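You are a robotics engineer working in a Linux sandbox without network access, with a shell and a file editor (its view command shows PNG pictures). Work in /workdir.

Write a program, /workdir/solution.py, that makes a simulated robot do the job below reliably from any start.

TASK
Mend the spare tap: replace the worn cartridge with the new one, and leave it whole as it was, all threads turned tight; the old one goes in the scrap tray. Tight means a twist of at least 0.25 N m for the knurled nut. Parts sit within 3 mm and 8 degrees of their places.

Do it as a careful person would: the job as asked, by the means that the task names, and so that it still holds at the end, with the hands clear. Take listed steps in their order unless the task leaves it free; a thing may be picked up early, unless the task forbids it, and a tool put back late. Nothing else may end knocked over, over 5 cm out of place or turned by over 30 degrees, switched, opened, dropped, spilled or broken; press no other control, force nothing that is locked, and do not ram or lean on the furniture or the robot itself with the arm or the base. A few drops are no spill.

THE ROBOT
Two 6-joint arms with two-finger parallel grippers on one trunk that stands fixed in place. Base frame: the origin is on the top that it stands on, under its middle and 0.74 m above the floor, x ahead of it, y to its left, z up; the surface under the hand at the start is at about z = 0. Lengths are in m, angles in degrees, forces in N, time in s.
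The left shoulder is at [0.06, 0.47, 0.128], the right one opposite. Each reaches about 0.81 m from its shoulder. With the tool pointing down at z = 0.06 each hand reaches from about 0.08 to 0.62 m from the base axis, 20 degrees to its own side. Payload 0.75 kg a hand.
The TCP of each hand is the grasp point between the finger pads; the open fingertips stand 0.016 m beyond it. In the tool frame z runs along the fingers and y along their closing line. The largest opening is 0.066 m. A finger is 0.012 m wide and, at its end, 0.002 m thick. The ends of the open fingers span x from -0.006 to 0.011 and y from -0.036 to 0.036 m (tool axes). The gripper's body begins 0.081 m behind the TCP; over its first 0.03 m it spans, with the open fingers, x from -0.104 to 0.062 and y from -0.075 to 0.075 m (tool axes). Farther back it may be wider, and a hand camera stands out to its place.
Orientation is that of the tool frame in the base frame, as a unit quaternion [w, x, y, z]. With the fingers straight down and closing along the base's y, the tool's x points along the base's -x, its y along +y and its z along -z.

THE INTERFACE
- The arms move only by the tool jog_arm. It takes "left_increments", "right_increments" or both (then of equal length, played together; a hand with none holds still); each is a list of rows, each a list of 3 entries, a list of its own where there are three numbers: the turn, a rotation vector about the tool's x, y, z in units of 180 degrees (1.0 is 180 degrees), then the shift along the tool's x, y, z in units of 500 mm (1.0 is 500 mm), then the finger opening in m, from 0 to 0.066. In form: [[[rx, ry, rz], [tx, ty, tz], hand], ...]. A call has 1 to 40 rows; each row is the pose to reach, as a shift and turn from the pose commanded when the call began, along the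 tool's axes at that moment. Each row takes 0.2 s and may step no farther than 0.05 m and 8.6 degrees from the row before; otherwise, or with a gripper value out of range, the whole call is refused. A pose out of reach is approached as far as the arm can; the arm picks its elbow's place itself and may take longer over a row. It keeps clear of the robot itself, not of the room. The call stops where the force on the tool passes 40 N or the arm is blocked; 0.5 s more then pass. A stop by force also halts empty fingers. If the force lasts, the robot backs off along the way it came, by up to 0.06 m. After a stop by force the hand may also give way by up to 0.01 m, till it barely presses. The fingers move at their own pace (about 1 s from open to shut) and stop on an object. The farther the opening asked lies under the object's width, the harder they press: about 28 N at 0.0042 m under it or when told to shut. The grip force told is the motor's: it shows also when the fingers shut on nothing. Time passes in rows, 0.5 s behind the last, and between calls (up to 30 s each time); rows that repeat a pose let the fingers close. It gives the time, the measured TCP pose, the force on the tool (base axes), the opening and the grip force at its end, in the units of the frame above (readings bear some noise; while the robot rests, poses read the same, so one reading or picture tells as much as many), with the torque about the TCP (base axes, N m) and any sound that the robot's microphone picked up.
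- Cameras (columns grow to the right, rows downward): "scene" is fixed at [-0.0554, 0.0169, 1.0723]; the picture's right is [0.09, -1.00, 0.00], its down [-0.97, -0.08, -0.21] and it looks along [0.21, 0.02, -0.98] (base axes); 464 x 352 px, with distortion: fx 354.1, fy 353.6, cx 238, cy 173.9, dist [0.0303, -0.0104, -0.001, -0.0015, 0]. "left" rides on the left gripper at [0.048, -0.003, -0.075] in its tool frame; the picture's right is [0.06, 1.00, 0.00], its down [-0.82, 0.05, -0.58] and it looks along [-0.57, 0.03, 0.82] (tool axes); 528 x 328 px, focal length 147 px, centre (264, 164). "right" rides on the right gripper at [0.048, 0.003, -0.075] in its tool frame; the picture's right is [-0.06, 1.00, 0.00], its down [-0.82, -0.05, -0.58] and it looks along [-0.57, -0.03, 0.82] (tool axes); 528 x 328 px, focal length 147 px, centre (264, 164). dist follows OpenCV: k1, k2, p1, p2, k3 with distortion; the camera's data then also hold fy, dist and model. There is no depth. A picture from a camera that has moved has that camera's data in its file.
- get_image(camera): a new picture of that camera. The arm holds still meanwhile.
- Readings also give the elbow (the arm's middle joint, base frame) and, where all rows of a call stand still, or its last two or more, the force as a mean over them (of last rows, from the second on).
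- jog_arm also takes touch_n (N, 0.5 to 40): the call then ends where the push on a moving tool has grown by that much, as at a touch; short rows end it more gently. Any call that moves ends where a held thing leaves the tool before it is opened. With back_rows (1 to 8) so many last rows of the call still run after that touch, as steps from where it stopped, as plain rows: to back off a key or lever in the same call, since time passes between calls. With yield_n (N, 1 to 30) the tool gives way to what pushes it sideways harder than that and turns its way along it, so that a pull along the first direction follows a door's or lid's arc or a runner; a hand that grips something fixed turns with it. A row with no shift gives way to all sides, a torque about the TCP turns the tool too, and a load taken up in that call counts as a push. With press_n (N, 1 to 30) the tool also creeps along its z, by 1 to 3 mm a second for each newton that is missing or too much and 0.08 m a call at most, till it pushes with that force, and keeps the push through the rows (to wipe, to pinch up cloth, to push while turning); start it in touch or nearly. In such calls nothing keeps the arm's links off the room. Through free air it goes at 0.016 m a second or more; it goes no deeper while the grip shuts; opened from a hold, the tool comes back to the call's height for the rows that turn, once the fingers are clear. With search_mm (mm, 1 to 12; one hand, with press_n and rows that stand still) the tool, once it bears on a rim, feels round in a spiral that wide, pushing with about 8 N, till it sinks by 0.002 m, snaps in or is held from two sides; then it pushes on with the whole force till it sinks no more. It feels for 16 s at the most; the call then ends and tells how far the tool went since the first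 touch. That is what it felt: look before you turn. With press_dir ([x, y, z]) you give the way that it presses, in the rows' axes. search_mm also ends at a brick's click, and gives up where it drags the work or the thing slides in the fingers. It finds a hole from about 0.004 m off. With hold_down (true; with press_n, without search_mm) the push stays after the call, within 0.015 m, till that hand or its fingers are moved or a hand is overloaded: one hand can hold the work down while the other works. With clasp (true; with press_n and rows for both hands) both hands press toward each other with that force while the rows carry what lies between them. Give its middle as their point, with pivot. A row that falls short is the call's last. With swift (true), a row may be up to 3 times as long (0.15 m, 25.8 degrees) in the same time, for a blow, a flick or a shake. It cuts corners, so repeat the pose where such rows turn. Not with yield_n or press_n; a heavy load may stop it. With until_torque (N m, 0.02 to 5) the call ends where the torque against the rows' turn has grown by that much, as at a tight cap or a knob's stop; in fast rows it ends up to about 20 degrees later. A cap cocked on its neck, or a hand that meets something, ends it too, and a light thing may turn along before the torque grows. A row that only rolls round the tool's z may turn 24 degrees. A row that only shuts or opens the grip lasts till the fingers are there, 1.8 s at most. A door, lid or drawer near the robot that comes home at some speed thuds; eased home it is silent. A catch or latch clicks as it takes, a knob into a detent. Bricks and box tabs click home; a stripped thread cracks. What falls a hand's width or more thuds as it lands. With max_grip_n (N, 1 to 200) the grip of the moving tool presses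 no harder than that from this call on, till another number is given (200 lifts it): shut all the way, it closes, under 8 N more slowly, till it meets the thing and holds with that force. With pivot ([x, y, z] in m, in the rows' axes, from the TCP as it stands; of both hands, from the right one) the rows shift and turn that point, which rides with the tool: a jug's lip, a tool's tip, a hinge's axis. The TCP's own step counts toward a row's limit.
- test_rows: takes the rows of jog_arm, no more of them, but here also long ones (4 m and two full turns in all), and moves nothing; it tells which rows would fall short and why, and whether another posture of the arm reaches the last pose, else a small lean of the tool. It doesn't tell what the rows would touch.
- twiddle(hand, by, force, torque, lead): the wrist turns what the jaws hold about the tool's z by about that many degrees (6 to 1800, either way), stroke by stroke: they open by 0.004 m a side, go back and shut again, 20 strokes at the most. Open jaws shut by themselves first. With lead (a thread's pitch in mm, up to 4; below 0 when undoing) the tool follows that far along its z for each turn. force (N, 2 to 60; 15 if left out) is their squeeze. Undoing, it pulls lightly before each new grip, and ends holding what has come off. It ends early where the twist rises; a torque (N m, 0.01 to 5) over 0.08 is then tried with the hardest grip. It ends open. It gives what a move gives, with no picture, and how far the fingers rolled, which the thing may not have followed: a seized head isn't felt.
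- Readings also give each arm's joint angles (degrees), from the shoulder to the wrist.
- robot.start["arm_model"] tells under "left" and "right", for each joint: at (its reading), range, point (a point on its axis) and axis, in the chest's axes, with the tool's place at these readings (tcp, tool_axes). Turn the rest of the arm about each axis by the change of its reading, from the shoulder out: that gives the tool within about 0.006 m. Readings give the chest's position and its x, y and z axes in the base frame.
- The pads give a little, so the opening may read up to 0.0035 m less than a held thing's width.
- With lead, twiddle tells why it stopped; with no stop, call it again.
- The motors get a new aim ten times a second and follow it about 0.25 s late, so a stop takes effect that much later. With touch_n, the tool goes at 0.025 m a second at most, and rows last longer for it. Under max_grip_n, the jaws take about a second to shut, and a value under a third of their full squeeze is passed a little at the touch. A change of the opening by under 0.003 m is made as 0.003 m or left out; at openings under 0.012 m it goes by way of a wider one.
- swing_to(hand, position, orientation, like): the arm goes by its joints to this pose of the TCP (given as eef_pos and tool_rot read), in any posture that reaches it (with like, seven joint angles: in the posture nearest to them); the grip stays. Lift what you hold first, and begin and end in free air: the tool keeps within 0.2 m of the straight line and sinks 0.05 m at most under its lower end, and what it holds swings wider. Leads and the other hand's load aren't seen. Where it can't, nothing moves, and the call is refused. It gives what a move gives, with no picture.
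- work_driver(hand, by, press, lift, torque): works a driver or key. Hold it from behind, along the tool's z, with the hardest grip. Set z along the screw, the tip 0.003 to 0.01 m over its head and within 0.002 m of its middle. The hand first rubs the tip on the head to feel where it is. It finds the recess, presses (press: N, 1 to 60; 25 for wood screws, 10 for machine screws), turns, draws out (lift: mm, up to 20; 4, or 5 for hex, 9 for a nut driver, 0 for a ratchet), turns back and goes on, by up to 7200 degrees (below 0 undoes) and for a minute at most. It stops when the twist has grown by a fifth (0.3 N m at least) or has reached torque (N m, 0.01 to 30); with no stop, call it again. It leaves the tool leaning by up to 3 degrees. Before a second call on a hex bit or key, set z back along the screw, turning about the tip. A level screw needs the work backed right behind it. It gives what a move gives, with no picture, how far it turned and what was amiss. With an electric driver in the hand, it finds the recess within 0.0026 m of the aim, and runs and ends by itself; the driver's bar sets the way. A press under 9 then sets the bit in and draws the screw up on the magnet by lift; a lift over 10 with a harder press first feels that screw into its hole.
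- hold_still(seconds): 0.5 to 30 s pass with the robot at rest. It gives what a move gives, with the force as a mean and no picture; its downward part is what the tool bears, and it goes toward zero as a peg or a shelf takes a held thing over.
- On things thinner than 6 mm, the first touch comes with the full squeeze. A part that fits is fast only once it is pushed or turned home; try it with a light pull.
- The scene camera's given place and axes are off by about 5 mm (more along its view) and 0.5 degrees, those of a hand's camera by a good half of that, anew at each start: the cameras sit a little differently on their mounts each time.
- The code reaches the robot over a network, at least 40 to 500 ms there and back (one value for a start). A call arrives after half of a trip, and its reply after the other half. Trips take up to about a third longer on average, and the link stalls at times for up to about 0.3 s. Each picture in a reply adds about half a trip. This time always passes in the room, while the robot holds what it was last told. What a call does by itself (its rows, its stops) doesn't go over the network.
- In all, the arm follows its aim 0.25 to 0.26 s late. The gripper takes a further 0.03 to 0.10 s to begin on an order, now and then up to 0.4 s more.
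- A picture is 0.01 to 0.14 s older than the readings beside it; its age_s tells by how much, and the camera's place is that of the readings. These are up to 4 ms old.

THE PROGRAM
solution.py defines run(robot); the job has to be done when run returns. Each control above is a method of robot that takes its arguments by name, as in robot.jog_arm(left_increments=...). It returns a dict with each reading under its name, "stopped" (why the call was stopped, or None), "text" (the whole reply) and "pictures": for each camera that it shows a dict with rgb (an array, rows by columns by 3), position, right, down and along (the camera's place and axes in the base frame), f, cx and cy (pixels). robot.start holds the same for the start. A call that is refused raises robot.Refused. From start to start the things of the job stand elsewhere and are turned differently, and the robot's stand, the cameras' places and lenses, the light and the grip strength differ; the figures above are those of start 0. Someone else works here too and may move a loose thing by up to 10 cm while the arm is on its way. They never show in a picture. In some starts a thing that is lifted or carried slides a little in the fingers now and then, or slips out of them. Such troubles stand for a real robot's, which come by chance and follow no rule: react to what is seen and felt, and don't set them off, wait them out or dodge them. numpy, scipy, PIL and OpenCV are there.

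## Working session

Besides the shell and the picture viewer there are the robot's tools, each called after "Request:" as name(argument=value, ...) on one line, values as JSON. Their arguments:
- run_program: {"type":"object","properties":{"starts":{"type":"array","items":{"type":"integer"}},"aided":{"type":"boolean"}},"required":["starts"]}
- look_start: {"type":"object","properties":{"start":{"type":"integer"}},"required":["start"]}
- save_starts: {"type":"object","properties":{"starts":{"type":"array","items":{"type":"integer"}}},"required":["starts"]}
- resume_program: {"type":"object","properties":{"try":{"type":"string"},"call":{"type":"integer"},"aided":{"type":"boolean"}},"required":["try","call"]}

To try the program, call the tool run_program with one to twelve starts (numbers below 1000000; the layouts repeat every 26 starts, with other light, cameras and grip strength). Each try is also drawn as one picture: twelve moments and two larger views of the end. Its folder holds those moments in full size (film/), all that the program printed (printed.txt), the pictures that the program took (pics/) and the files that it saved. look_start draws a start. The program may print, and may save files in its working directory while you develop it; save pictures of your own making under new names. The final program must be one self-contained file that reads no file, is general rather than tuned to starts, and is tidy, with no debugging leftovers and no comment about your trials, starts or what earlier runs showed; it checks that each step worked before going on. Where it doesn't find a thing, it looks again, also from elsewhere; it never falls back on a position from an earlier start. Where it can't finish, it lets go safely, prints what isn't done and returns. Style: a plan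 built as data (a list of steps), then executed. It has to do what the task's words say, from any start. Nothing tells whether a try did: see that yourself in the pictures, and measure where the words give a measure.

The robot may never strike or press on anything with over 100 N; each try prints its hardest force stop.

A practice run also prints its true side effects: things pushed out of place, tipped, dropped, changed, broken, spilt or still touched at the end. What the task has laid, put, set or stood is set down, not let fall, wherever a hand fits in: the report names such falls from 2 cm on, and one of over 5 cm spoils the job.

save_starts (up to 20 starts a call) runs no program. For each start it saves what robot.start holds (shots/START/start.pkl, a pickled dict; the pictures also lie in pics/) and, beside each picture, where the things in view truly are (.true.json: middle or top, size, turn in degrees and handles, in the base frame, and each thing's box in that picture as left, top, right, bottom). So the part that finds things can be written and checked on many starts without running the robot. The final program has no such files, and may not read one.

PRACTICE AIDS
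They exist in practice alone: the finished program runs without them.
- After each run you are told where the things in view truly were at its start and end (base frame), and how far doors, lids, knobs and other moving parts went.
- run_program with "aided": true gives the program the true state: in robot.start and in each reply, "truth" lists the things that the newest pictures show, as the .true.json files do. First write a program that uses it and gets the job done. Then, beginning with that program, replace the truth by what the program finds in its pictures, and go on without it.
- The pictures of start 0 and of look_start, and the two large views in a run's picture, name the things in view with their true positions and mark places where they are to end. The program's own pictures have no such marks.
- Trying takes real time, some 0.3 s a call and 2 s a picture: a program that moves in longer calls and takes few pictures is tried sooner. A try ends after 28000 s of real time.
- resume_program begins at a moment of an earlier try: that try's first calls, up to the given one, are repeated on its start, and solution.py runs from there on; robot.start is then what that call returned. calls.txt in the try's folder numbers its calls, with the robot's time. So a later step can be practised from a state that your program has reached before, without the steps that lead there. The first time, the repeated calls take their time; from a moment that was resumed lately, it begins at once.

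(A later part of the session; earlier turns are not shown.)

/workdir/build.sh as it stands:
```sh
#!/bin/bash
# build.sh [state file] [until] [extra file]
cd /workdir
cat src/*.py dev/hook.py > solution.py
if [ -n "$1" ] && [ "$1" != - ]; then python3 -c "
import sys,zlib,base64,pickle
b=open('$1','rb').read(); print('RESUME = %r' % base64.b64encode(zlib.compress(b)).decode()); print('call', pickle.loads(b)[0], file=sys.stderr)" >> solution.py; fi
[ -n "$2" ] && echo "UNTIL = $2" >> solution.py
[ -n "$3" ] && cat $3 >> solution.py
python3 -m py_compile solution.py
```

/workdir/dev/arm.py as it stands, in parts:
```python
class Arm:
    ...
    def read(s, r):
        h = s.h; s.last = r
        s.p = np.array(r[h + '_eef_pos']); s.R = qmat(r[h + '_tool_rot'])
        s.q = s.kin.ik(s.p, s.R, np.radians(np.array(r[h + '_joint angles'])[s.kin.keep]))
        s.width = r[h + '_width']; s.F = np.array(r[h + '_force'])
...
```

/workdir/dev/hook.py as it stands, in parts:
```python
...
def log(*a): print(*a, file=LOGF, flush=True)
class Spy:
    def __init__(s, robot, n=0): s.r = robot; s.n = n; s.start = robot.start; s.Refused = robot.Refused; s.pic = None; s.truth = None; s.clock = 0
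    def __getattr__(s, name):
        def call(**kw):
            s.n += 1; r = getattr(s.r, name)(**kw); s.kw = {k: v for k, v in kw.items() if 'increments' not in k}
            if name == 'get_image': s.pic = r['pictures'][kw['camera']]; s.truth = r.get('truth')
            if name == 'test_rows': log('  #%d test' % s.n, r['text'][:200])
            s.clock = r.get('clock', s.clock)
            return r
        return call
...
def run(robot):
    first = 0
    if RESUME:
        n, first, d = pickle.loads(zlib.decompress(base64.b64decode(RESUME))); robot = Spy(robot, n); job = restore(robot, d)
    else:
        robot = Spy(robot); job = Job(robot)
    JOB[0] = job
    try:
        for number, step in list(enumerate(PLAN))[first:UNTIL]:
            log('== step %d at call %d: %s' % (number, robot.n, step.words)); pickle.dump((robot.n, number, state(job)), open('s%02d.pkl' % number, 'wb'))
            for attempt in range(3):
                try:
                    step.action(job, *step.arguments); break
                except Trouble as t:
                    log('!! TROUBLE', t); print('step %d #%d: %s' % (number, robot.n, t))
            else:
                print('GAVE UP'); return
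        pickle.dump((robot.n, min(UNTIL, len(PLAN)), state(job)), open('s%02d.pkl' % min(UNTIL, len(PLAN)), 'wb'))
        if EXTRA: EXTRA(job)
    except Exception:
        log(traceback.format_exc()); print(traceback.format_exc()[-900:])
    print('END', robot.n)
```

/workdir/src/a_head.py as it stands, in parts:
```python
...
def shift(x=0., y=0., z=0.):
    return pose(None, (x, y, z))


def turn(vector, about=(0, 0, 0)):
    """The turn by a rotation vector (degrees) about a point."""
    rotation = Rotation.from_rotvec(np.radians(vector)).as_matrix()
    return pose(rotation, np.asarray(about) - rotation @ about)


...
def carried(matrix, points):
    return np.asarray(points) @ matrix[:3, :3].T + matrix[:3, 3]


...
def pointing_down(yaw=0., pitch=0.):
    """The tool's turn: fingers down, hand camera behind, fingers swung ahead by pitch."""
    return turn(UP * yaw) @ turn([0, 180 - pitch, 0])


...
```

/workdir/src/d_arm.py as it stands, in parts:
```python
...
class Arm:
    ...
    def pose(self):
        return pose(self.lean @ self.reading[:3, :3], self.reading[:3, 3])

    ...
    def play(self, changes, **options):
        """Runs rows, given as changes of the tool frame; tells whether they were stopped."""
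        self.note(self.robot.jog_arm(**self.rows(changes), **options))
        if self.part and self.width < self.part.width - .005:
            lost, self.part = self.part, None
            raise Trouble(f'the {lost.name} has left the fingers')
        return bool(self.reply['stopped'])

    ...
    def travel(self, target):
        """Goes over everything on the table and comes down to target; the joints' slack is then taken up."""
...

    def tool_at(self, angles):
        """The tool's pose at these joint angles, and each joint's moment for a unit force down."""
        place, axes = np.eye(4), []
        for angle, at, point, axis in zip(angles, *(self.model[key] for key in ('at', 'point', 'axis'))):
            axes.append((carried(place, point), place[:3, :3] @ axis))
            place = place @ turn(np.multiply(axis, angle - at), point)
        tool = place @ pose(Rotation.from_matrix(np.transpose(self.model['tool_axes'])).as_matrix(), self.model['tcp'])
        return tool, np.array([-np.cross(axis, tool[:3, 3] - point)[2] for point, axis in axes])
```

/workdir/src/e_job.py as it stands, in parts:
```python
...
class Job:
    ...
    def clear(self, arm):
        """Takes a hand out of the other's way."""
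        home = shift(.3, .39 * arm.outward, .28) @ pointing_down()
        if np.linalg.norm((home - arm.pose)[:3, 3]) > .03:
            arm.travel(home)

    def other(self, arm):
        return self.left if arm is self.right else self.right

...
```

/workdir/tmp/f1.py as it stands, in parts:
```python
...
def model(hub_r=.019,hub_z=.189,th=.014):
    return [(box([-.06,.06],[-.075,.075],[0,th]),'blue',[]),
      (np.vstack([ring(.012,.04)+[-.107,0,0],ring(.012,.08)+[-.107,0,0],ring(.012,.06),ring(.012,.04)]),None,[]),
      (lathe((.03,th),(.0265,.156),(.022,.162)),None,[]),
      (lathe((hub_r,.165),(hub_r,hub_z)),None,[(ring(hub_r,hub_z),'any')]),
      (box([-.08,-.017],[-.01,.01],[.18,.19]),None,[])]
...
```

Request:
run_program(starts=[26,28,38,49], aided=true)

```text
start 26: the program ran to its end; ended at 396 s after 262 calls; force stops 2, the hardest at 49 N; side effects: none; picture: runs/020_start26/film.png
truly, at the start (base frame, m): spare tap middle [0.225, -0.034, 0.067], turned -106.0 degrees; new cartridge middle [0.124, 0.138, 0.041], turned -79.0 degrees; mixer handle middle [0.224, -0.034, 0.177], turned -106.0 degrees; dome cover middle [0.254, -0.043, 0.139], turned -106.0 degrees; scrap tray top [0.131, -0.227, 0.004], turned -89.0 degrees; scrap tray middle [0.131, -0.227, 0.013], turned -89.0 degrees; leaflet middle [0.457, 0.027, 0.133], turned -86.0 degrees; napkin middle [0.372, -0.533, 0.027], its own corners [[0.411, -0.531, 0.006], [0.45, -0.594, 0.025], [0.287, -0.662, 0.007], [0.294, -0.414, 0.044]], 36% lying open; parts tray middle [0.158, 0.206, 0.006], turned -79.0 degrees
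truly, at the end (base frame, m): spare tap middle [0.225, -0.034, 0.067], turned -106.0 degrees; new cartridge middle [0.124, 0.138, 0.041], turned -79.0 degrees; thrust washer middle [0.254, -0.043, 0.143], turned -106.0 degrees; mixer handle middle [0.272, -0.188, 0.012], turned -88.0 degrees; knurled nut middle [0.385, -0.274, 0.013], turned -35.0 degrees; dome cover middle [0.256, -0.265, 0.024], turned -88.0 degrees; worn cartridge middle [0.253, -0.043, 0.144], turned -106.0 degrees; scrap tray top [0.131, -0.227, 0.004], turned -89.0 degrees; leaflet middle [0.457, 0.027, 0.133], turned -86.0 degrees; scrap tray middle [0.131, -0.227, 0.013], turned -89.0 degrees; parts tray middle [0.158, 0.206, 0.006], turned -79.0 degrees
step 6 #165: the fingers met something on their way to the knurled nut
step 6 #177: the fingers met something on their way to the knurled nut
step 7 #229: the fingers did not get the thrust washer
step 7 #242: the fingers met something on their way to the thrust washer
step 7 #262: the fingers did not get the thrust washer
GAVE UP

start 28: the program ran to its end; ended at 276 s after 201 calls; force stops 1, the hardest at 40 N; side effects: mixer worn is still touched; picture: runs/020_start28/film.png
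truly, at the start (base frame, m): spare tap middle [0.164, 0.009, 0.067], turned -89.0 degrees; new cartridge middle [0.077, 0.242, 0.041], turned -112.0 degrees; mixer handle middle [0.163, 0.009, 0.177], turned -89.0 degrees; dome cover middle [0.194, 0.01, 0.139], turned -89.0 degrees; scrap tray top [0.123, -0.176, 0.004], turned -91.0 degrees; leaflet middle [0.454, 0.023, 0.133], turned -88.0 degrees; scrap tray middle [0.123, -0.176, 0.013], turned -91.0 degrees; parts tray middle [0.142, 0.28, 0.006], turned -112.0 degrees
truly, at the end (base frame, m): spare tap middle [0.164, 0.009, 0.067], turned -89.0 degrees; new cartridge middle [0.077, 0.242, 0.041], turned -112.0 degrees; thrust washer middle [0.193, 0.012, 0.217], turned -90.0 degrees; limiter ring middle [0.269, 0.235, 0.004], turned -91.0 degrees; mixer handle middle [0.324, 0.341, 0.012], turned -90.0 degrees; knurled nut middle [0.423, 0.344, 0.013], turned -37.0 degrees; dome cover middle [0.257, 0.158, 0.024], turned -90.0 degrees; worn cartridge middle [0.192, 0.012, 0.218], turned -90.0 degrees; scrap tray top [0.123, -0.176, 0.004], turned -91.0 degrees; napkin middle [0.373, -0.483, 0.027], its own corners [[0.411, -0.481, 0.006], [0.45, -0.544, 0.025], [0.287, -0.612, 0.007], [0.294, -0.364, 0.044]], 36% lying open; linen basket middle [0.37, -0.505, 0.033], turned -90.0 degrees; leaflet middle [0.454, 0.023, 0.133], turned -88.0 degrees; scrap tray middle [0.123, -0.176, 0.013], turned -91.0 degrees; parts tray middle [0.142, 0.28, 0.006], turned -112.0 degrees
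step 7 #201: the thrust washer has left the fingers
Traceback (most recent call last):
  File "solution.py", line 833, in run
    step.action(job, *step.arguments); break
    ~~~~~~~~~~~^^^^^^^^^^^^^^^^^^^^^^
  File "solution.py", line 721, in take_off
    self.park(arm)
    ~~~~~~~~~^^^^^
  File "solution.py", line 710, in park
    spot = self.table.spot(arm, part, self.tap, parked)
  File "solution.py", line 375, in spot
    spots = TABLE[handy & self.room(part, tap, parked, margin)]
                          ~~~~~~~~~^^^^^^^^^^^^^^^^^^^^^^^^^^^
  File "solution.py", line 361, in room
    ahead, aside = (np.add([.016, .027], part.width / 2 + margin) / CELL).astype(int)
                                         ^^^^^^^^^^
AttributeError: 'NoneType' object has no attribute 'width'

END 201

start 38: the program ran to its end; ended at 35 s after 30 calls; force stops 0; side effects: mixer lever is still touched; picture: runs/020_start38/film.png
truly, at the start (base frame, m): spare tap middle [0.142, -0.124, 0.067], turned -92.0 degrees; new cartridge middle [0.094, 0.108, 0.041], turned -105.0 degrees; mixer handle middle [0.141, -0.124, 0.177], turned -92.0 degrees; dome cover middle [0.172, -0.126, 0.139], turned -92.0 degrees; scrap tray top [0.174, -0.319, 0.004], turned -100.0 degrees; scrap tray middle [0.174, -0.319, 0.013], turned -100.0 degrees; leaflet middle [0.457, -0.089, 0.133], turned -92.0 degrees; napkin middle [0.373, -0.633, 0.027], its own corners [[0.411, -0.631, 0.006], [0.45, -0.694, 0.025], [0.287, -0.762, 0.007], [0.294, -0.514, 0.044]], 36% lying open
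truly, at the end (base frame, m): spare tap middle [0.142, -0.124, 0.067], turned -92.0 degrees; new cartridge middle [0.094, 0.108, 0.041], turned -105.0 degrees; mixer handle middle [0.141, -0.124, 0.221], turned -93.0 degrees; dome cover middle [0.172, -0.126, 0.139], turned -92.0 degrees; worn cartridge middle [0.171, -0.126, 0.144], turned -92.0 degrees; scrap tray top [0.174, -0.319, 0.004], turned -100.0 degrees; scrap tray middle [0.174, -0.319, 0.013], turned -100.0 degrees; leaflet middle [0.457, -0.089, 0.133], turned -92.0 degrees; parts tray middle [0.154, 0.154, 0.006], turned -105.0 degrees
step 2 #30: there is no room for the mixer handle
step 2 #30: there is no room for the mixer handle
step 2 #30: there is no room for the mixer handle
GAVE UP

start 49: the program ran to its end; ended at 362 s after 269 calls; force stops 1, the hardest at 40 N; side effects: none; picture: runs/020_start49/film.png
truly, at the start (base frame, m): spare tap middle [0.227, 0.028, 0.067], turned -84.0 degrees; new cartridge middle [0.126, 0.178, 0.041], turned -88.0 degrees; mixer handle middle [0.226, 0.028, 0.177], turned -84.0 degrees; dome cover middle [0.257, 0.031, 0.139], turned -84.0 degrees; scrap tray top [0.144, -0.208, 0.004], turned -99.0 degrees; leaflet middle [0.453, -0.01, 0.133], turned -90.0 degrees; scrap tray middle [0.144, -0.208, 0.013], turned -99.0 degrees; parts tray middle [0.17, 0.24, 0.006], turned -88.0 degrees
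truly, at the end (base frame, m): spare tap middle [0.227, 0.028, 0.067], turned -84.0 degrees; new cartridge middle [0.126, 0.178, 0.041], turned -88.0 degrees; thrust washer middle [0.376, 0.372, 0.002], turned -92.0 degrees; limiter ring middle [0.422, 0.301, 0.004], turned -91.0 degrees; mixer handle middle [0.333, 0.3, 0.012], turned -90.0 degrees; knurled nut middle [0.304, 0.369, 0.013], turned -46.0 degrees; dome cover middle [0.313, 0.176, 0.024], turned -91.0 degrees; worn cartridge middle [0.149, -0.185, 0.041], turned -77.0 degrees; scrap tray top [0.144, -0.207, 0.004], turned -99.0 degrees; napkin middle [0.372, -0.533, 0.027], its own corners [[0.411, -0.531, 0.006], [0.45, -0.594, 0.025], [0.287, -0.662, 0.007], [0.294, -0.414, 0.044]], 36% lying open; linen basket middle [0.37, -0.555, 0.033], turned -90.0 degrees; parts tray middle [0.17, 0.24, 0.006], turned -88.0 degrees; scrap tray middle [0.144, -0.207, 0.013], turned -99.0 degrees
step 2 #30: the fingers met something on their way to the mixer handle
step 7 #200: the fingers did not get the thrust washer
END 269
```

```bash
cd /workdir && cut -c1-230 runs/020_start26/log.txt | sed -n 1,75p
```

```text
== step 0 at call 0: find the tap
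  #1 2s l [299.7 390.3 295.3] yaw 0.0 lean [-0.0  0.2] F [1.2, 0.0, 2.4] Tz -0.05 w 66.1 g 0.0  
  #2 3s l [301.3 389.8 278.7] yaw 0.1 lean [-0.1 -0.2] F [1.2, -0.4, 1.9] Tz 0.01 w 66.1 g 0.2  
  #3 5s r [ 281.8 -123.0  281.1] yaw -0.2 lean [ 0.2 -7.8] F [-3.5, -4.6, -2.4] Tz 0.0 w 66.1 g 0.1  
  #4 6s r [ 280.6 -118.3  272.3] yaw -0.1 lean [-0.4 -8.1] F [1.6, 1.6, 1.5] Tz 0.01 w 66.1 g 0.1  
  #5 look tap [225, -34, 67] y-106.0 t0; new [124, 138, 41] y-79.0 t0; handle [224, -34, 177] y-106.0 t3; cover [254, -43, 139] y-106.0 t0; tray [131, -227, 13] y-89.0 t0
  #6 9s r [237.9 -38.0 259.7] yaw 0.2 lean [ 0.5 -0.2] F [-2.6, -6.1, -3.8] Tz 0.01 w 66.1 g 0.1  
  #7 10s r [245.3 -35.7 245.9] yaw -0.3 lean [0.5 0.1] F [2.6, 5.6, 2.8] Tz -0.01 w 66.1 g 0.1  
  #8 look tap [225, -34, 67] y-106.0 t0; new [124, 138, 41] y-79.0 t0; handle [224, -34, 177] y-106.0 t3; cover [254, -43, 139] y-106.0 t0; tray [131, -227, 13] y-89.0 t0
     fit_tap 0.71 [243.0 -44.4   0.2] yaw -16.0 lean [-0.5 -2.8] top [250.4 -45.7 150.0] armlean [0.0 0.0]
== step 1 at call 8: look for room on the table
  #9 13s r [257.3 -46.2 242.2] yaw -15.9 lean [ 0.4 -0.0] F [3.4, 7.2, 1.5] Tz 0.02 w 66.1 g 0.0  
  #10 14s r [255.3 -46.8 227.2] yaw -15.9 lean [ 0.2 -0.1] F [3.6, 6.7, 2.2] Tz 0.02 w 66.1 g 0.0  
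  #11 look tap [225, -34, 67] y-106.0 t0; new [124, 138, 41] y-79.0 t0; handle [224, -34, 177] y-106.0 t3; cover [254, -43, 139] y-106.0 t0; tray [131, -227, 13] y-89.0 t0
     fit_tap 0.80 [254.7 -45.5   2.6] yaw -16.3 lean [-0.2  0.3] top [253.9 -45.9 152.6] armlean [-0.5 -2.8]
  #12 17s r [ 241.0 -252.4  295.8] yaw -0.4 lean [-1.5 -7.9] F [3.3, 2.1, 2.2] Tz -0.01 w 66.1 g 0.1  
  #13 19s r [ 237.3 -251.5  281.2] yaw 0.1 lean [-0.2 -8.0] F [1.7, 2.5, 2.7] Tz 0.03 w 66.1 g 0.1  
  #14 look tap [225, -34, 67] y-106.0 t0; new [124, 138, 41] y-79.0 t0; handle [224, -34, 177] y-106.0 t3; cover [254, -43, 139] y-106.0 t0; tray [131, -227, 13] y-89.0 t0
  #15 21s r [ 346.2 -291.1  292.3] yaw 0.1 lean [ 0.1 -0.4] F [-3.2, -2.3, -2.1] Tz 0.0 w 66.1 g 0.1  
  #16 22s r [ 352.5 -288.1  285.0] yaw 0.0 lean [-0.6  0.5] F [1.1, 0.4, 2.3] Tz 0.01 w 66.1 g 0.0  
  #17 look tap [225, -34, 67] y-106.0 t0; new [124, 138, 41] y-79.0 t0; handle [224, -34, 177] y-106.0 t3; cover [254, -43, 139] y-106.0 t0; tray [131, -227, 13] y-89.0 t0
== step 2 at call 17: take off the mixer handle
  #18 26s r [253.4 -50.3 231.9] yaw -16.5 lean [1.0 0.1] F [-2.2, -5.4, -3.5] Tz -0.01 w 66.1 g 0.1  
  #19 27s r [253.2 -45.2 230.6] yaw -16.3 lean [-0.1 -0.1] F [-1.8, -2.4, -0.5] Tz -0.03 w 66.1 g 0.0  
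  #20 look tap [225, -34, 67] y-106.0 t0; new [124, 138, 41] y-79.0 t0; handle [224, -34, 177] y-106.0 t3; cover [254, -43, 139] y-106.0 t0; tray [131, -227, 13] y-89.0 t0
     fit_tap 0.79 [253.7 -46.3   1.3] yaw -16.3 lean [-0.0 -0.2] top [254.2 -46.5 151.3] armlean [-0.7 -2.5]
  #21 29s r [256.1 -43.2 217.9] yaw -16.3 lean [-0.3  0.1] F [1.0, 3.1, 2.5] Tz 0.0 w 56.0 g 0.0  
  #22 30s r [256.7 -44.9 206.3] yaw -16.3 lean [ 0.3 -0.2] F [1.6, 4.1, 2.1] Tz -0.01 w 56.0 g 0.1  
  #23 31s r [257.1 -45.4 194.5] yaw -16.4 lean [ 0.7 -0.2] F [2.1, 6.4, 2.0] Tz 0.0 w 56.0 g 0.1  
  #24 32s r [256.7 -46.6 192.1] yaw -16.5 lean [ 0.6 -0.1] F [3.8, 6.7, 2.4] Tz -0.03 w 56.0 g 0.1  
  #25 34s r [256.8 -47.3 189.8] yaw -16.3 lean [-0.2  0.2] F [2.9, 6.4, 1.0] Tz 0.0 w 56.0 g 0.2  
  #26 35s r [256.9 -47.4 188.0] yaw -16.3 lean [-0.3  0.2] F [2.8, 5.3, 1.8] Tz -0.01 w 56.0 g 0.0  
  #27 36s r [256.8 -47.6 188.1] yaw -16.3 lean [-0.2  0.2] F [0.9, 1.4, 0.7] Tz -0.01 w 56.0 g 0.1  
  #28 37s r [256.5 -47.8 187.1] yaw -16.3 lean [-0.2  0.2] F [1.8, 5.0, 1.9] Tz 0.03 w 56.0 g 0.0  
  #29 38s r [255.8 -47.5 187.4] yaw -16.4 lean [-0.4 -0.1] F [0.1, 1.5, 1.1] Tz 0.0 w 56.0 g 0.1  
  #30 39s r [256.3 -47.8 187.3] yaw -16.1 lean [-0.2  0.1] F [-0.3, -0.6, -0.9] Tz -0.01 w 56.0 g 0.0  
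  #31 40s r [255.9 -48.4 186.9] yaw -16.1 lean [0.0 0.1] F [-2.6, -3.1, -0.4] Tz -0.04 w 56.0 g 0.0  
  #32 42s r [255.9 -48.3 186.8] yaw -16.1 lean [0.0 0.1] F [-0.9, -1.6, 0.1] Tz 0.0 w 56.0 g 0.0  
  #33 43s r [255.4 -47.4 186.6] yaw -16.3 lean [-0.1 -0.3] F [-2.4, -4.0, -0.1] Tz 0.0 w 36.8 g 32.9  
  #34 46s r [255.2 -48.6 236.0] yaw -16.1 lean [ 0.3 -0.3] F [-3.0, -5.3, -3.8] Tz 0.01 w 36.8 g 32.7  
  #35 48s r [ 305.7 -184.5  235.3] yaw -0.6 lean [ 0.0 -0.4] F [3.3, 3.1, 1.5] Tz -0.01 w 36.8 g 33.2  
  #36 50s r [ 306.0 -187.8   76.4] yaw 0.4 lean [-0.7  0.8] F [0.0, 1.6, 1.6] Tz 0.03 w 36.8 g 32.9  
  #37 51s r [ 305.2 -188.4   66.3] yaw 0.1 lean [-0.5  0.4] F [-0.3, 0.0, 0.9] Tz 0.02 w 36.8 g 33.3  
  #38 52s r [ 305.0 -188.8   56.3] yaw 0.2 lean [-0.2 -0.0] F [0.1, -0.2, 1.3] Tz -0.01 w 36.8 g 33.1  
  #39 54s r [ 305.2 -189.1   45.8] yaw 0.1 lean [-0.1  0.1] F [0.4, 0.4, -0.2] Tz 0.0 w 36.8 g 32.8  
  #40 55s r [ 304.9 -189.4   36.6] yaw -0.2 lean [ 0.3 -0.0] F [0.3, 0.4, 0.8] Tz 0.05 w 36.8 g 32.8  
  #41 56s r [ 304.5 -189.0   27.6] yaw -0.2 lean [-0.1 -0.0] F [-0.1, 0.7, 0.9] Tz 0.02 w 36.8 g 32.8  
  #42 57s r [ 305.1 -188.6   20.8] yaw 0.1 lean [-0.2 -0.0] F [0.5, -1.3, 6.9] Tz 0.06 w 36.8 g 32.9  
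  #43 58s r [ 305.7 -188.3   20.3] yaw 0.1 lean [-0.4  0.1] F [-3.2, -3.4, 20.5] Tz 0.07 w 36.8 g 33.1  
  #44 59s r [ 306.1 -192.3   17.1] yaw 0.8 lean [ 0.1 -0.3] F [-5.2, -8.9, 18.8] Tz 0.13 w 50.2 g 0.1  
  #45 62s r [ 301.4 -194.8   50.7] yaw 0.1 lean [ 1.2 -1.4] F [0.0, 0.5, -2.4] Tz -0.04 w 51.9 g 0.0  
  #46 look tap [225, -34, 67] y-106.0 t0; new [124, 138, 41] y-79.0 t0; handle [272, -188, 12] y-88.0 t0; cover [254, -43, 139] y-106.0 t0; tray [131, -227, 13] y-89.0 t0
     fit_part 0.81 [ 302.8 -189.3   -0.5] yaw -0.6 lean [ 0.5 -0.5]
== step 3 at call 46: take off the dome cover
  #47 66s r [254.4 -47.8 247.2] yaw -16.3 lean [-0.2  0.8] F [-2.6, -6.4, -3.6] Tz -0.01 w 51.9 g 0.0  
  #48 67s r [255.8 -43.5 229.1] yaw -16.3 lean [-0.4  0.7] F [1.9, 4.0, 1.7] Tz -0.04 w 51.9 g 0.2  
  #49 look tap [225, -34, 67] y-106.0 t0; new [124, 138, 41] y-79.0 t0; ring [254, -43, 152] y-106.0 t0; handle [272, -188, 12] y-88.0 t0; cover [254, -43, 139] y-106.0 t0; worn [253, -42, 144] y-106.0 t0; tray [131, -227, 13] y-8
     fit_tap 0.75 [254.2 -46.8   1.2] yaw -16.6 lean [-0.0  0.1] top [253.9 -46.8 151.2] armlean [-0.7 -2.7]
  #50 69s r [255.2 -45.9 214.3] yaw -16.6 lean [ 0.6 -0.3] F [3.3, 4.8, 2.5] Tz -0.05 w 65.8 g 0.0  
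  #51 70s r [255.9 -45.7 200.5] yaw -16.6 lean [ 0.6 -0.3] F [2.7, 6.6, 1.4] Tz -0.01 w 65.8 g 0.0  
  #52 71s r [255.2 -47.0 191.6] yaw -16.6 lean [ 0.6 -0.3] F [2.7, 5.8, 2.1] Tz -0.02 w 65.8 g 0.0  
  #53 72s r [256.3 -47.7 181.7] yaw -16.9 lean [-0.2  0.1] F [3.1, 6.5, 1.1] Tz -0.01 w 65.8 g 0.0  
  #54 73s r [256.9 -47.2 173.4] yaw -17.0 lean [-0.4  0.2] F [2.7, 5.8, 1.5] Tz 0.0 w 65.8 g 0.1  
  #55 74s r [256.3 -48.0 167.4] yaw -16.7 lean [-0.3  0.1] F [2.2, 4.6, 1.8] Tz 0.03 w 65.8 g 0.0  
  #56 76s r [256.0 -47.3 162.3] yaw -16.7 lean [-0.5  0.2] F [2.0, 3.6, 1.3] Tz 0.0 w 65.8 g 0.1  
  #57 77s r [255.6 -47.8 159.8] yaw -16.4 lean [-0.5  0.2] F [1.1, 2.8, 1.9] Tz 0.0 w 65.8 g 0.0  
  #58 78s r [254.9 -47.6 158.3] yaw -16.4 lean [-0.4  0.0] F [0.4, 0.5, 1.3] Tz 0.02 w 65.8 g 0.0  
  #59 79s r [255.6 -47.0 154.5] yaw -16.4 lean [-0.3  0.1] F [1.6, 0.4, 1.8] Tz 0.01 w 65.8 g 0.1  
  #60 80s r [255.5 -46.9 151.7] yaw -16.4 lean [0.0 0.0] F [1.7, -0.1, 1.7] Tz -0.01 w 65.8 g 0.0  
  #61 81s r [254.9 -48.1 148.1] yaw -16.5 lean [ 0.3 -0.1] F [0.5, 1.5, 1.4] Tz -0.03 w 65.8 g 0.0  
  #62 82s r [255.4 -47.4 147.2] yaw -16.8 lean [0.0 0.1] F [0.7, 1.0, 1.4] Tz 0.02 w 65.8 g 0.1  
  #63 84s r [255.3 -47.0 145.6] yaw -16.8 lean [0.0 0.1] F [1.4, 1.5, 1.8] Tz 0.0 w 65.8 g 0.1  
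  #64 86s r [255.5 -47.3 144.8] yaw -16.9 lean [0.0 0.1] F [0.7, 1.1, 5.8] Tz 0.01 w 51.9 g 32.4  
  #65 90s r [254.8 -49.6 233.6] yaw -16.6 lean [ 0.5 -0.2] F [-3.0, -6.2, -3.3] Tz 0.02 w 51.9 g 33.2  ['heard: pop']
  #66 92s r [ 255.7 -265.1  157.7] yaw -0.2 lean [-0.0 -0.6] F [3.5, 1.7, 0.8] Tz 0.01 w 51.9 g 32.6  
```

```bash
cd /workdir && grep -E "==|!!|fit_|stop" runs/020_start26/log.txt | cut -c1-330 | sed -n 8,200p
```

```text
== step 3 at call 46: take off the dome cover
     fit_tap 0.75 [254.2 -46.8   1.2] yaw -16.6 lean [-0.0  0.1] top [253.9 -46.8 151.2] armlean [-0.7 -2.7]
     fit_part 0.77 [ 256.0 -266.1   -1.8] yaw -0.0 lean [-0.2 -0.2]
== step 4 at call 78: take off the limiter ring
     fit_tap 0.86 [253.8 -46.8   1.8] yaw -16.6 lean [0.2 0.2] top [253.4 -46.4 151.8] armlean [-0.8 -2.6]
  #110 152s r [ 323.8 -260.2   17.3] yaw 1.0 lean [ 0.3 -0.2] F [-0.9, 0.5, -0.2] Tz 0.02 w 37.1 g 0.1  ['stopped in row 1 (right hand): the force on the tool passed its limit at 49 N (the readings are from after the stop); the commanded pose is now the measured one']
     fit_part 0.86 [ 322.9 -257.2   -0.0] yaw 0.0 lean [-0.0  0.2]
== step 5 at call 112: undo the knurled nut
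     fit_tap 0.81 [253.1 -46.6   3.4] yaw -16.5 lean [0.1 0.3] top [252.4 -46.4 153.4] armlean [-0.6 -2.4]
== step 6 at call 152: take off the knurled nut
     fit_tap 0.83 [252.1 -46.0   5.0] yaw -16.6 lean [-0.2 -0.4] top [253.0 -46.6 155.0] armlean [-0.5 -2.2]
!! TROUBLE the fingers met something on their way to the knurled nut
     fit_tap 0.81 [253.5 -46.8   5.3] yaw -16.7 lean [0.1 0.1] top [253.1 -46.7 155.3] armlean [-0.7 -2.5]
!! TROUBLE the fingers met something on their way to the knurled nut
     fit_tap 0.81 [253.0 -46.4   5.3] yaw -16.6 lean [ 0.0 -0.0] top [253.1 -46.3 155.3] armlean [-0.7 -2.4]
  #208 330s r [ 387.3 -276.9   17.3] yaw 0.6 lean [-0.0  0.0] F [-1.0, 0.9, 0.2] Tz 0.02 w 50.2 g 0.0  ['stopped in row 1 (right hand): the force on the tool passed its limit at 48 N (the readings are from after the stop); the commanded pose is now the measured one']
     fit_part 0.82 [ 385.7 -273.8   -0.9] yaw -0.0 lean [-0.3 -0.2]
== step 7 at call 210: take off the thrust washer
     fit_tap 0.88 [253.4 -46.6   6.7] yaw -16.5 lean [0.1 0.4] top [252.2 -46.2 156.7] armlean [-0.7 -2.4]
!! TROUBLE the fingers did not get the thrust washer
     fit_tap 0.87 [251.4 -46.0   3.8] yaw -16.6 lean [-0.0 -0.2] top [251.9 -46.1 153.8] armlean [-0.5 -2.0]
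!! TROUBLE the fingers met something on their way to the thrust washer
     fit_tap 0.89 [252.2 -46.2   5.1] yaw -16.6 lean [0.1 0.1] top [251.8 -45.9 155.1] armlean [-0.6 -2.2]
!! TROUBLE the fingers did not get the thrust washer
```

```bash
cd /workdir && short() { cut -c1-150 | sed -E 's/look tap.*(ring|washer|nut)/look \1/'; }; sed -n '/step 4 at/,/step 5 at/p' runs/020_start26/log.txt | short | sed -n 5,40p; sed -n '/step 5 at/,/TROUBLE/p' runs/020_start26/log.txt | short | sed -n '16,60p'
```

```text
     fit_tap 0.86 [253.8 -46.8   1.8] yaw -16.6 lean [0.2 0.2] top [253.4 -46.4 151.8] armlean [-0.8 -2.6]
  #82 115s r [255.5 -44.8 216.0] yaw -16.7 lean [ 0.4 -0.3] F [2.1, 4.1, 2.0] Tz -0.03 w 37.1 g 0.1  
  #83 116s r [255.6 -45.4 200.6] yaw -16.7 lean [ 0.7 -0.3] F [3.6, 7.2, 2.2] Tz 0.0 w 37.1 g 0.0  
  #84 117s r [255.6 -45.5 190.2] yaw -16.7 lean [ 0.5 -0.3] F [3.8, 6.4, 1.5] Tz 0.01 w 37.1 g 0.1  
  #85 118s r [255.8 -47.1 181.6] yaw -16.8 lean [-0.1  0.1] F [2.8, 6.4, 1.0] Tz 0.0 w 37.1 g 0.0  
  #86 120s r [256.0 -47.3 175.9] yaw -16.9 lean [-0.2  0.1] F [3.1, 6.4, 1.0] Tz 0.01 w 37.1 g 0.1  
  #87 121s r [254.9 -46.9 174.1] yaw -16.4 lean [-0.3 -0.1] F [3.1, 4.7, 1.0] Tz -0.03 w 37.1 g 0.0  
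  #88 122s r [255.4 -46.8 171.4] yaw -16.6 lean [-0.3  0.1] F [2.3, 4.1, 2.2] Tz 0.02 w 37.1 g 0.1  
  #89 123s r [254.4 -47.5 170.6] yaw -16.4 lean [-0.2  0.2] F [0.5, 0.0, 0.1] Tz -0.02 w 37.1 g 0.1  
  #90 124s r [254.6 -47.1 170.6] yaw -16.6 lean [-0.3  0.3] F [0.6, 2.8, 1.5] Tz 0.0 w 37.1 g 0.1  
  #91 125s r [254.6 -47.1 169.3] yaw -16.6 lean [-0.2  0.2] F [-0.3, 1.2, 0.4] Tz -0.03 w 37.1 g 0.3  
  #92 126s r [254.6 -47.2 169.1] yaw -16.6 lean [-0.2  0.2] F [-0.1, -1.6, 0.5] Tz -0.02 w 37.1 g 0.0  
  #93 128s r [254.1 -46.4 166.8] yaw -16.6 lean [-0.0 -0.1] F [-0.4, -2.0, 0.5] Tz -0.06 w 37.1 g 0.1  
  #94 129s r [254.8 -45.9 165.6] yaw -16.4 lean [-0.1 -0.0] F [-0.6, 0.4, 0.7] Tz -0.01 w 37.1 g 0.1  
  #95 130s r [255.2 -45.9 164.9] yaw -16.4 lean [-0.1 -0.0] F [1.0, 1.8, 12.0] Tz 0.0 w 37.4 g 1.0  
  #96 131s r [255.2 -46.1 165.0] yaw -16.4 lean [-0.6  0.1] F [0.3, 2.3, 11.6] Tz 0.01 w 37.4 g 0.8  
  #97 132s r [255.1 -46.1 165.0] yaw -16.4 lean [-0.6  0.1] F [-1.0, -0.2, 11.4] Tz -0.03 w 37.1 g 0.8  
  #98 134s r [254.6 -47.5 165.0] yaw -16.3 lean [-0.1 -0.0] F [-0.6, -0.6, 13.2] Tz 0.03 w 27.3 g 33.0  
  #99 137s r [254.9 -48.9 228.5] yaw -16.5 lean [ 0.9 -0.4] F [-3.3, -5.6, -3.2] Tz 0.02 w 27.3 g 33.5  
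  #100 140s r [ 324.9 -253.0  235.4] yaw -0.5 lean [ 0.0 -0.6] F [3.4, 2.6, 1.4] Tz 0.02 w 27.3 g 32.8  
  #101 142s r [ 325.7 -253.7   76.4] yaw 0.3 lean [-0.7  0.7] F [0.0, 0.2, 2.1] Tz -0.01 w 27.3 g 33.0  
  #102 143s r [ 323.4 -254.5   65.8] yaw 0.4 lean [-0.5  0.6] F [0.8, -0.6, 1.2] Tz 0.01 w 27.3 g 33.3  
  #103 144s r [ 323.1 -254.9   56.0] yaw 0.0 lean [-0.1 -0.1] F [0.7, 1.7, 1.2] Tz 0.03 w 27.3 g 33.0  
  #104 145s r [ 323.5 -254.4   46.0] yaw -0.1 lean [-0.1 -0.1] F [0.1, 1.6, 1.5] Tz 0.0 w 27.3 g 33.1  
  #105 147s r [ 323.3 -254.8   35.9] yaw -0.2 lean [-0.1 -0.1] F [0.8, 0.5, 1.9] Tz 0.0 w 27.3 g 32.9  
  #106 148s r [ 323.4 -254.7   26.3] yaw -0.3 lean [-0.1  0.2] F [0.1, 0.7, 2.0] Tz 0.01 w 27.3 g 33.0  
  #107 149s r [ 322.1 -255.5   17.4] yaw 0.1 lean [ 0.1 -0.1] F [-0.6, 0.3, 1.2] Tz 0.02 w 27.3 g 33.1  
  #108 150s r [ 323.2 -254.6   16.8] yaw 0.4 lean [-0.2  0.4] F [-4.0, -3.0, 16.1] Tz 0.05 w 27.0 g 32.7  
  #109 151s r [ 323.4 -254.5   16.7] yaw 0.8 lean [-0.3  0.4] F [-9.9, -8.8, 32.6] Tz 0.14 w 27.0 g 32.9  
  #110 152s r [ 323.8 -260.2   17.3] yaw 1.0 lean [ 0.3 -0.2] F [-0.9, 0.5, -0.2] Tz 0.02 w 37.1 g 0.1  ['stopped in row 1 (right hand): the force on 
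  #111 154s r [ 319.9 -261.2   58.9] yaw 0.9 lean [ 0.6 -1.0] F [-0.6, 0.3, -2.5] Tz -0.03 w 42.3 g 0.1  
  #112 look ring [323, -257, 4] y-86.0 t0; handle [272, -188, 12] y-88.0 t0; cover [256, 
     fit_part 0.86 [ 322.9 -257.2   -0.0] yaw 0.0 lean [-0.0  0.2]
== step 5 at call 112: undo the knurled nut
  #126 174s r [251.5 -47.3 152.5] yaw -16.6 lean [-0.3  0.1] F [-1.1, -1.1, 0.5] Tz -0.01 w 66.1 g 0.0  
  #127 175s r [251.7 -47.1 150.3] yaw -16.6 lean [-0.0  0.1] F [-1.1, -3.0, -0.1] Tz 0.02 w 66.1 g 0.0  
  #128 176s r [252.1 -46.6 148.1] yaw -16.6 lean [0.1 0.0] F [-1.3, -2.7, 0.4] Tz -0.01 w 66.1 g 0.1  
  #129 178s r [253.2 -44.9 147.3] yaw -16.6 lean [-0.4  0.2] F [-1.1, 0.8, 1.9] Tz 0.01 w 66.1 g 0.1  
  #130 179s r [252.9 -45.6 145.8] yaw -16.1 lean [-0.3 -0.0] F [0.6, 1.2, 2.0] Tz 0.01 w 66.1 g 0.0  
  #131 180s r [253.4 -45.6 143.7] yaw -85.5 lean [ 0.0 -0.2] F [0.4, 1.4, 1.8] Tz 0.01 w 66.1 g 0.0  
  #132 182s r [252.8 -45.5 143.3] yaw -85.9 lean [ 0.0 -0.2] F [-0.8, 0.4, 3.6] Tz 0.01 w 45.5 g 33.1  
  #133 191s r [253.8 -45.8 143.8] yaw -146.5 lean [ 0.0 -0.2] F [-0.4, -2.2, -0.4] Tz -0.04 w 45.5 g 33.0  
  #134 193s r [253.7 -45.9 143.7] yaw -146.3 lean [ 0.0 -0.2] F [0.3, -0.5, 0.7] Tz 0.01 w 59.4 g 0.0  
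  #135 196s r [253.7 -46.2 143.3] yaw -85.4 lean [ 0.2 -0.3] F [-0.1, -1.4, 0.1] Tz 0.01 w 59.4 g 0.0  
  #136 198s r [252.9 -46.0 143.1] yaw -85.4 lean [ 0.3 -0.3] F [-1.0, -2.0, 0.4] Tz -0.02 w 46.1 g 32.9  
  #137 207s r [253.4 -45.9 144.1] yaw -146.4 lean [ 0.3 -0.3] F [0.7, -0.7, 3.4] Tz -0.01 w 45.8 g 31.6  
  #138 208s r [252.8 -45.3 144.2] yaw -145.5 lean [ 0.1 -0.5] F [-0.4, -0.2, -0.3] Tz -0.03 w 59.7 g 0.1  
  #139 212s r [253.0 -45.7 143.3] yaw -85.7 lean [ 0.3 -0.3] F [0.8, 0.4, -0.2] Tz -0.02 w 59.7 g 0.1  
  #140 214s r [252.7 -46.1 143.2] yaw -85.9 lean [ 0.4 -0.3] F [-1.3, -3.0, 1.7] Tz -0.01 w 46.1 g 32.7  
  #141 222s r [253.0 -46.3 144.1] yaw -146.4 lean [ 0.4 -0.4] F [-0.4, -0.2, 3.9] Tz -0.07 w 46.4 g 32.3  
  #142 224s r [252.9 -46.5 143.4] yaw -146.0 lean [ 0.4 -0.4] F [-0.7, -2.6, 0.2] Tz -0.01 w 60.3 g 0.1  
  #143 227s r [253.2 -46.6 143.4] yaw -85.7 lean [ 0.5 -0.3] F [-0.1, 0.2, 0.6] Tz 0.01 w 60.3 g 0.1  
  #144 229s r [253.0 -45.8 143.5] yaw -85.7 lean [ 0.4 -0.3] F [0.2, -0.5, 0.3] Tz -0.03 w 45.8 g 32.2  
  #145 238s r [253.5 -46.2 144.5] yaw -146.4 lean [ 0.4 -0.4] F [-0.7, 1.1, -1.8] Tz -0.04 w 45.5 g 32.3  
  #146 239s r [253.7 -45.3 144.6] yaw -146.0 lean [ 0.3 -0.4] F [1.2, 2.8, 1.5] Tz -0.03 w 59.7 g 0.1  
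  #147 243s r [253.2 -46.0 144.6] yaw -85.3 lean [ 0.5 -0.4] F [-0.5, -0.5, -0.3] Tz -0.01 w 59.7 g 0.0  
  #148 245s r [252.8 -45.5 144.5] yaw -85.5 lean [ 0.3 -0.4] F [0.0, -0.6, -0.2] Tz 0.0 w 45.5 g 32.8  
  #149 253s r [253.5 -46.2 145.4] yaw -145.7 lean [ 0.6 -0.3] F [0.5, 1.8, -1.2] Tz 0.01 w 45.5 g 32.8  
  #150 255s r [253.6 -45.9 145.4] yaw -145.7 lean [ 0.5 -0.4] F [0.7, 2.5, 0.5] Tz -0.02 w 59.4 g 0.1  
  #151 258s r [253.0 -46.4 145.4] yaw -15.9 lean [ 0.5 -0.5] F [-0.9, -0.6, -0.6] Tz 0.01 w 59.4 g 0.0  
  #152 260s r [252.7 -47.6 228.1] yaw -16.2 lean [ 0.5 -0.5] F [-2.6, -5.0, -2.5] Tz -0.01 w 59.4 g 0.0  
== step 6 at call 152: take off the knurled nut
  #153 look nut [254, -43, 141] y-53.0 t0; cover [256, 
     fit_tap 0.83 [252.1 -46.0   5.0] yaw -16.6 lean [-0.2 -0.4] top [253.0 -46.6 155.0] armlean [-0.5 -2.2]
  #154 262s r [254.8 -44.5 218.2] yaw -16.5 lean [0.1 0.1] F [1.4, 4.2, 1.8] Tz -0.01 w 63.5 g 0.0  
  #155 263s r [255.4 -45.3 205.4] yaw -16.8 lean [ 0.6 -0.1] F [2.4, 4.8, 1.7] Tz -0.01 w 63.5 g 0.1  
  #156 264s r [255.1 -46.3 192.3] yaw -16.8 lean [ 0.6 -0.1] F [3.7, 6.6, 1.4] Tz 0.01 w 63.5 g 0.0  
  #157 265s r [254.9 -47.3 182.0] yaw -16.8 lean [-0.0 -0.3] F [3.2, 6.4, 1.4] Tz 0.0 w 63.5 g 0.0  
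  #158 266s r [255.9 -47.9 174.9] yaw -16.7 lean [ 0.0 -0.0] F [2.7, 6.0, 2.0] Tz 0.0 w 63.5 g 0.0  
  #159 268s r [256.1 -47.8 168.6] yaw -16.8 lean [-0.2  0.0] F [1.9, 5.1, 1.1] Tz 0.0 w 63.5 g 0.0  
  #160 269s r [256.1 -47.8 163.8] yaw -16.8 lean [-0.3  0.1] F [2.3, 4.4, 1.0] Tz -0.01 w 63.5 g 0.0  
  #161 270s r [256.0 -47.9 161.0] yaw -16.4 lean [-0.3  0.1] F [1.9, 4.9, 2.3] Tz -0.02 w 63.5 g 0.0  
  #162 271s r [255.9 -48.0 160.6] yaw -16.6 lean [-0.3  0.4] F [2.4, 2.9, 2.1] Tz -0.01 w 63.5 g 0.1  
  #163 272s r [255.7 -48.1 159.7] yaw -16.6 lean [-0.3  0.4] F [0.8, 0.3, -0.3] Tz 0.02 w 63.5 g 0.0  
  #164 273s r [255.0 -47.5 158.8] yaw -16.6 lean [-0.2  0.0] F [-0.2, -0.5, 0.2] Tz -0.01 w 63.5 g 0.0  
  #165 274s r [254.1 -49.0 192.7] yaw -16.3 lean [ 0.6 -0.3] F [-1.2, -3.4, -1.8] Tz -0.03 w 63.5 g 0.0  
!! TROUBLE the fingers met something on their way to the knurled nut
```

```bash
cd /workdir && short() { cut -c1-170 ; }; sed -n '/step 7 at/,/TROUBLE/p' runs/020_start26/log.txt | short | tail -8;  sed -n '/step 7 at/,/TROUBLE/p' runs/020_start28/log.txt | short | tail -8; grep -E "==|!!|fit_|stop" runs/020_start49/log.txt | cut -c1-200; grep -E "==|!!|fit_|stop" runs/020_start28/log.txt | cut -c1-200
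```

```text
  #223 350s r [253.7 -46.9 167.0] yaw -16.4 lean [-0.3  0.3] F [1.6, 3.3, 1.4] Tz -0.01 w 49.6 g 0.1  
  #224 351s r [253.3 -47.5 166.7] yaw -16.4 lean [-0.1  0.2] F [0.5, 0.0, 0.7] Tz -0.03 w 49.6 g 0.0  
  #225 352s r [253.7 -46.9 166.5] yaw -16.4 lean [-0.3  0.3] F [-1.0, 0.0, 1.0] Tz 0.04 w 49.6 g 0.0  
  #226 353s r [252.6 -46.3 163.9] yaw -16.4 lean [-0.1 -0.1] F [-0.1, -0.8, 1.0] Tz 0.0 w 49.6 g 0.2  
  #227 355s r [252.6 -46.3 163.6] yaw -16.4 lean [-0.1 -0.1] F [-0.9, -1.2, 3.9] Tz -0.01 w 17.4 g 33.0  
  #228 356s r [252.6 -46.3 163.5] yaw -16.4 lean [-0.0 -0.1] F [0.4, -0.5, 0.6] Tz -0.01 w 35.4 g 0.0  
  #229 358s r [252.3 -47.8 198.3] yaw -16.3 lean [ 0.4 -0.4] F [-1.9, -4.6, -3.2] Tz 0.0 w 35.4 g 0.1  
!! TROUBLE the fingers did not get the thrust washer
  #195 268s l [195.3   8.1 164.0] yaw 2.4 lean [0.1 0.1] F [1.7, -5.7, 1.1] Tz 0.02 w 50.3 g 0.1  
  #196 269s l [195.5   7.6 162.3] yaw 2.4 lean [0.2 0.2] F [0.5, -5.2, 0.8] Tz 0.01 w 50.3 g 0.0  
  #197 270s l [196.0   7.7 162.2] yaw 2.4 lean [ 0.3 -0.4] F [0.3, -2.4, 1.7] Tz 0.01 w 50.3 g 0.0  
  #198 271s l [196.5   8.6 161.1] yaw 2.8 lean [ 0.1 -0.3] F [1.9, -2.8, 1.1] Tz -0.01 w 50.3 g 0.0  
  #199 272s l [197.5   8.9 157.2] yaw 2.8 lean [0.1 0.1] F [0.9, -3.8, 1.9] Tz -0.03 w 50.3 g 0.0  
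  #200 273s l [197.2   8.8 157.1] yaw 2.8 lean [ 0.1 -0.0] F [0.0, 1.3, 0.3] Tz -0.01 w 31.4 g 33.1  
  #201 276s l [194.7   9.9 239.8] yaw 2.7 lean [0.3 0.2] F [-1.9, 6.2, -3.8] Tz -0.02 w 17.4 g 33.5  
!! TROUBLE the thrust washer has left the fingers
== step 0 at call 0: find the tap
     fit_tap 0.75 [256.5  25.9   0.9] yaw 7.4 lean [ 0.8 -0.1] top [256.9  28.0 150.9] armlean [0.0 0.0]
== step 1 at call 10: look for room on the table
     fit_tap 0.74 [256.8  29.5   3.4] yaw 6.9 lean [0.4 0.2] top [256.3  30.5 153.4] armlean [ 0.8 -0.1]
== step 2 at call 19: take off the mixer handle
     fit_tap 0.66 [256.3  29.8   0.5] yaw 6.9 lean [ 0.3 -0.1] top [256.7  30.6 150.5] armlean [1.2 0.1]
!! TROUBLE the fingers met something on their way to the mixer handle
     fit_tap 0.72 [256.7  30.8   0.0] yaw 6.7 lean [-0.1 -0.1] top [257.0  30.6 150.0] armlean [ 1.5 -0.1]
     fit_part 0.94 [362.6 300.0   1.5] yaw 0.3 lean [-0.1 -2.2]
== step 3 at call 52: take off the dome cover
     fit_tap 0.81 [257.1  31.0  -1.2] yaw 7.2 lean [-0.2 -0.0] top [257.2  30.5 148.8] armlean [ 1.4 -0.2]
     fit_part 0.75 [314.3 174.5  -0.9] yaw -0.0 lean [-0.0  0.1]
== step 4 at call 82: take off the limiter ring
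     fit_tap 0.90 [257.8  31.1   3.6] yaw 7.2 lean [-0.4  0.7] top [256.0  30.0 153.6] armlean [ 1.2 -0.2]
     fit_part 0.89 [422.3 300.7   1.7] yaw -0.0 lean [ 0.0 -0.1]
== step 5 at call 111: undo the knurled nut
     fit_tap 0.88 [254.6  29.4   2.8] yaw 7.2 lean [ 0.1 -0.2] top [255.1  29.6 152.8] armlean [0.8 0.5]
== step 6 at call 149: take off the knurled nut
     fit_tap 0.84 [255.3  29.9   6.7] yaw 7.2 lean [-0.1  0.0] top [255.2  29.7 156.7] armlean [0.9 0.3]
  #176 253s l [307.1 368.7  16.4] yaw -0.0 lean [0.1 0.7] F [-0.9, 1.1, 7.0] Tz -0.01 w 45.8 g 31.7  ['stopped in row 1 (left hand): the force on the tool passed its limit at 40 N (the readings are fr
     fit_part 0.78 [306.4 369.0  -2.5] yaw 0.0 lean [0.2 1.4]
== step 7 at call 179: take off the thrust washer
     fit_tap 0.89 [255.2  29.6   5.6] yaw 7.1 lean [-0.1  0.3] top [254.4  29.4 155.6] armlean [0.8 0.3]
!! TROUBLE the fingers did not get the thrust washer
     fit_tap 0.87 [254.1  29.4   5.3] yaw 7.2 lean [0.2 0.1] top [253.8  29.9 155.3] armlean [0.8 0.6]
     fit_part 0.75 [375.8 372.8   3.1] yaw -0.0 lean [-0.0  0.2]
== step 8 at call 232: put the worn cartridge in the scrap tray
     fit_tap 0.78 [259.0  26.9   3.7] yaw 5.6 lean [0.3 0.5] top [257.7  27.8 153.7] armlean [0.0 0.0]
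== step 0 at call 0: find the tap
     fit_tap 0.82 [206.4  15.4  -3.2] yaw 2.8 lean [-1.6  2.1] top [201.0  11.2 146.6] armlean [0.0 0.0]
== step 1 at call 10: look for room on the table
     fit_tap 0.82 [197.7   8.2  -3.6] yaw 2.6 lean [0.0 0.2] top [197.3   8.3 146.4] armlean [-1.6  2.1]
== step 2 at call 19: take off the mixer handle
     fit_tap 0.82 [197.1   8.2  -2.0] yaw 2.7 lean [0.0 0.2] top [196.5   8.3 148.0] armlean [-1.6  2.2]
  #45 53s l [359.0 341.2  16.3] yaw 0.0 lean [0.3 1.0] F [-1.2, 0.8, 5.8] Tz 0.04 w 36.6 g 33.0  ['stopped in row 1 (left hand): the force on the tool passed its limit at 40 N (the readings are from a
     fit_part 0.87 [356.2 344.5  -4.0] yaw -0.4 lean [-0.1 -0.6]
== step 3 at call 48: take off the dome cover
     fit_tap 0.75 [195.9   7.5  -5.4] yaw 2.6 lean [ 0.2 -0.4] top [196.9   8.1 144.6] armlean [-1.5  2.4]
     fit_part 0.77 [262.2 158.6  -5.3] yaw -0.0 lean [-0.0  0.1]
== step 4 at call 84: take off the limiter ring
     fit_tap 0.82 [197.7   8.8  -2.1] yaw 2.6 lean [-0.2  0.7] top [195.9   8.2 147.9] armlean [-1.3  2.0]
     fit_part 0.95 [272.2 236.4  -2.1] yaw 0.0 lean [ 0.1 -0.4]
== step 5 at call 115: undo the knurled nut
     fit_tap 0.79 [195.3   8.0  -3.2] yaw 2.5 lean [ 0.1 -0.2] top [195.7   8.2 146.8] armlean [-1.6  2.7]
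== step 6 at call 154: take off the knurled nut
     fit_tap 0.80 [196.0   8.4  -0.6] yaw 2.6 lean [-0.0 -0.3] top [196.7   8.3 149.4] armlean [-1.4  2.6]
     fit_part 0.86 [423.5 345.0  -3.0] yaw 0.0 lean [-0.3 -1.9]
== step 7 at call 184: take off the thrust washer
     fit_tap 0.83 [196.7   8.5  -0.7] yaw 2.5 lean [-0.2  0.7] top [195.0   8.0 149.3] armlean [-1.5  2.3]
!! TROUBLE the thrust washer has left the fingers
```

```bash
cd /workdir && python3 - <<'E'
p='dev/hook.py'; s=open(p).read()
s=s.replace("            if name == 'test_rows'","            if name in ('jog_arm', 'hold_still'): CALLS.append((s.n, {k: v[-1] if 'increments' in k else v for k, v in kw.items()}, {k: v for k, v in r.items() if k not in ('pictures', 'truth')}))\n            if name == 'test_rows'")
s=s.replace("class Spy:","CALLS = []\nclass Spy:")
s=s.replace("    print('END', robot.n)","    pickle.dump((CALLS, robot.start.get('arm_model')), open('calls.pkl', 'wb'))\n    print('END', robot.n)")
open(p,'w').write(s)
p='src/d_arm.py'; s=open(p).read()
old=s[s.index('    def tool_at(self'):]
new='''    def jacobian(self):
        """The tool's shift and turn (rad) for a unit turn of each of the six joints."""
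        place, axes = np.eye(4), []
        for angle, at, point, axis in zip(self.angles, *(self.model[key] for key in ('at', 'point', 'axis'))):
            if np.any(axis):
                axes.append((carried(place, point), place[:3, :3] @ axis))
                place = place @ turn(np.multiply(axis, angle - at), point)
        tool = carried(place, self.model['tcp'])
        return np.transpose([np.r_[np.cross(axis, tool - point), axis] for point, axis in axes])

'''
s=s.replace(old,new); open(p,'w').write(s)
E
cat > dev/x1.py <<'E'
UNTIL = 0
def EXTRA(job):
    rng = np.random.default_rng(1)
    for a, p in ((job.right, (.27, -.12, .235)), (job.left, (.40, .32, .10))):
        job.clear(job.other(a))
        a.travel(shift(*p) @ pointing_down())
        phase = rng.uniform(0, 6, 6); last = np.zeros(6)
        for k in range(44):
            amp = np.radians([.6, 1.5, 1.2, .9, .9, .9]); q = amp * (np.sin(phase + k * np.array([.50, .36, .43, .57, .47, .39])) - np.sin(phase))
            x = a.jacobian() @ (q - last); last = q
            R = a.reading[:3, :3]
            a.play([pose(Rotation.from_rotvec(R.T @ x[3:]).as_matrix(), R.T @ x[:3])] * (1 + 2 * (k >= 22)))
E
./build.sh - "" dev/x1.py
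```

```text
(no output)
```

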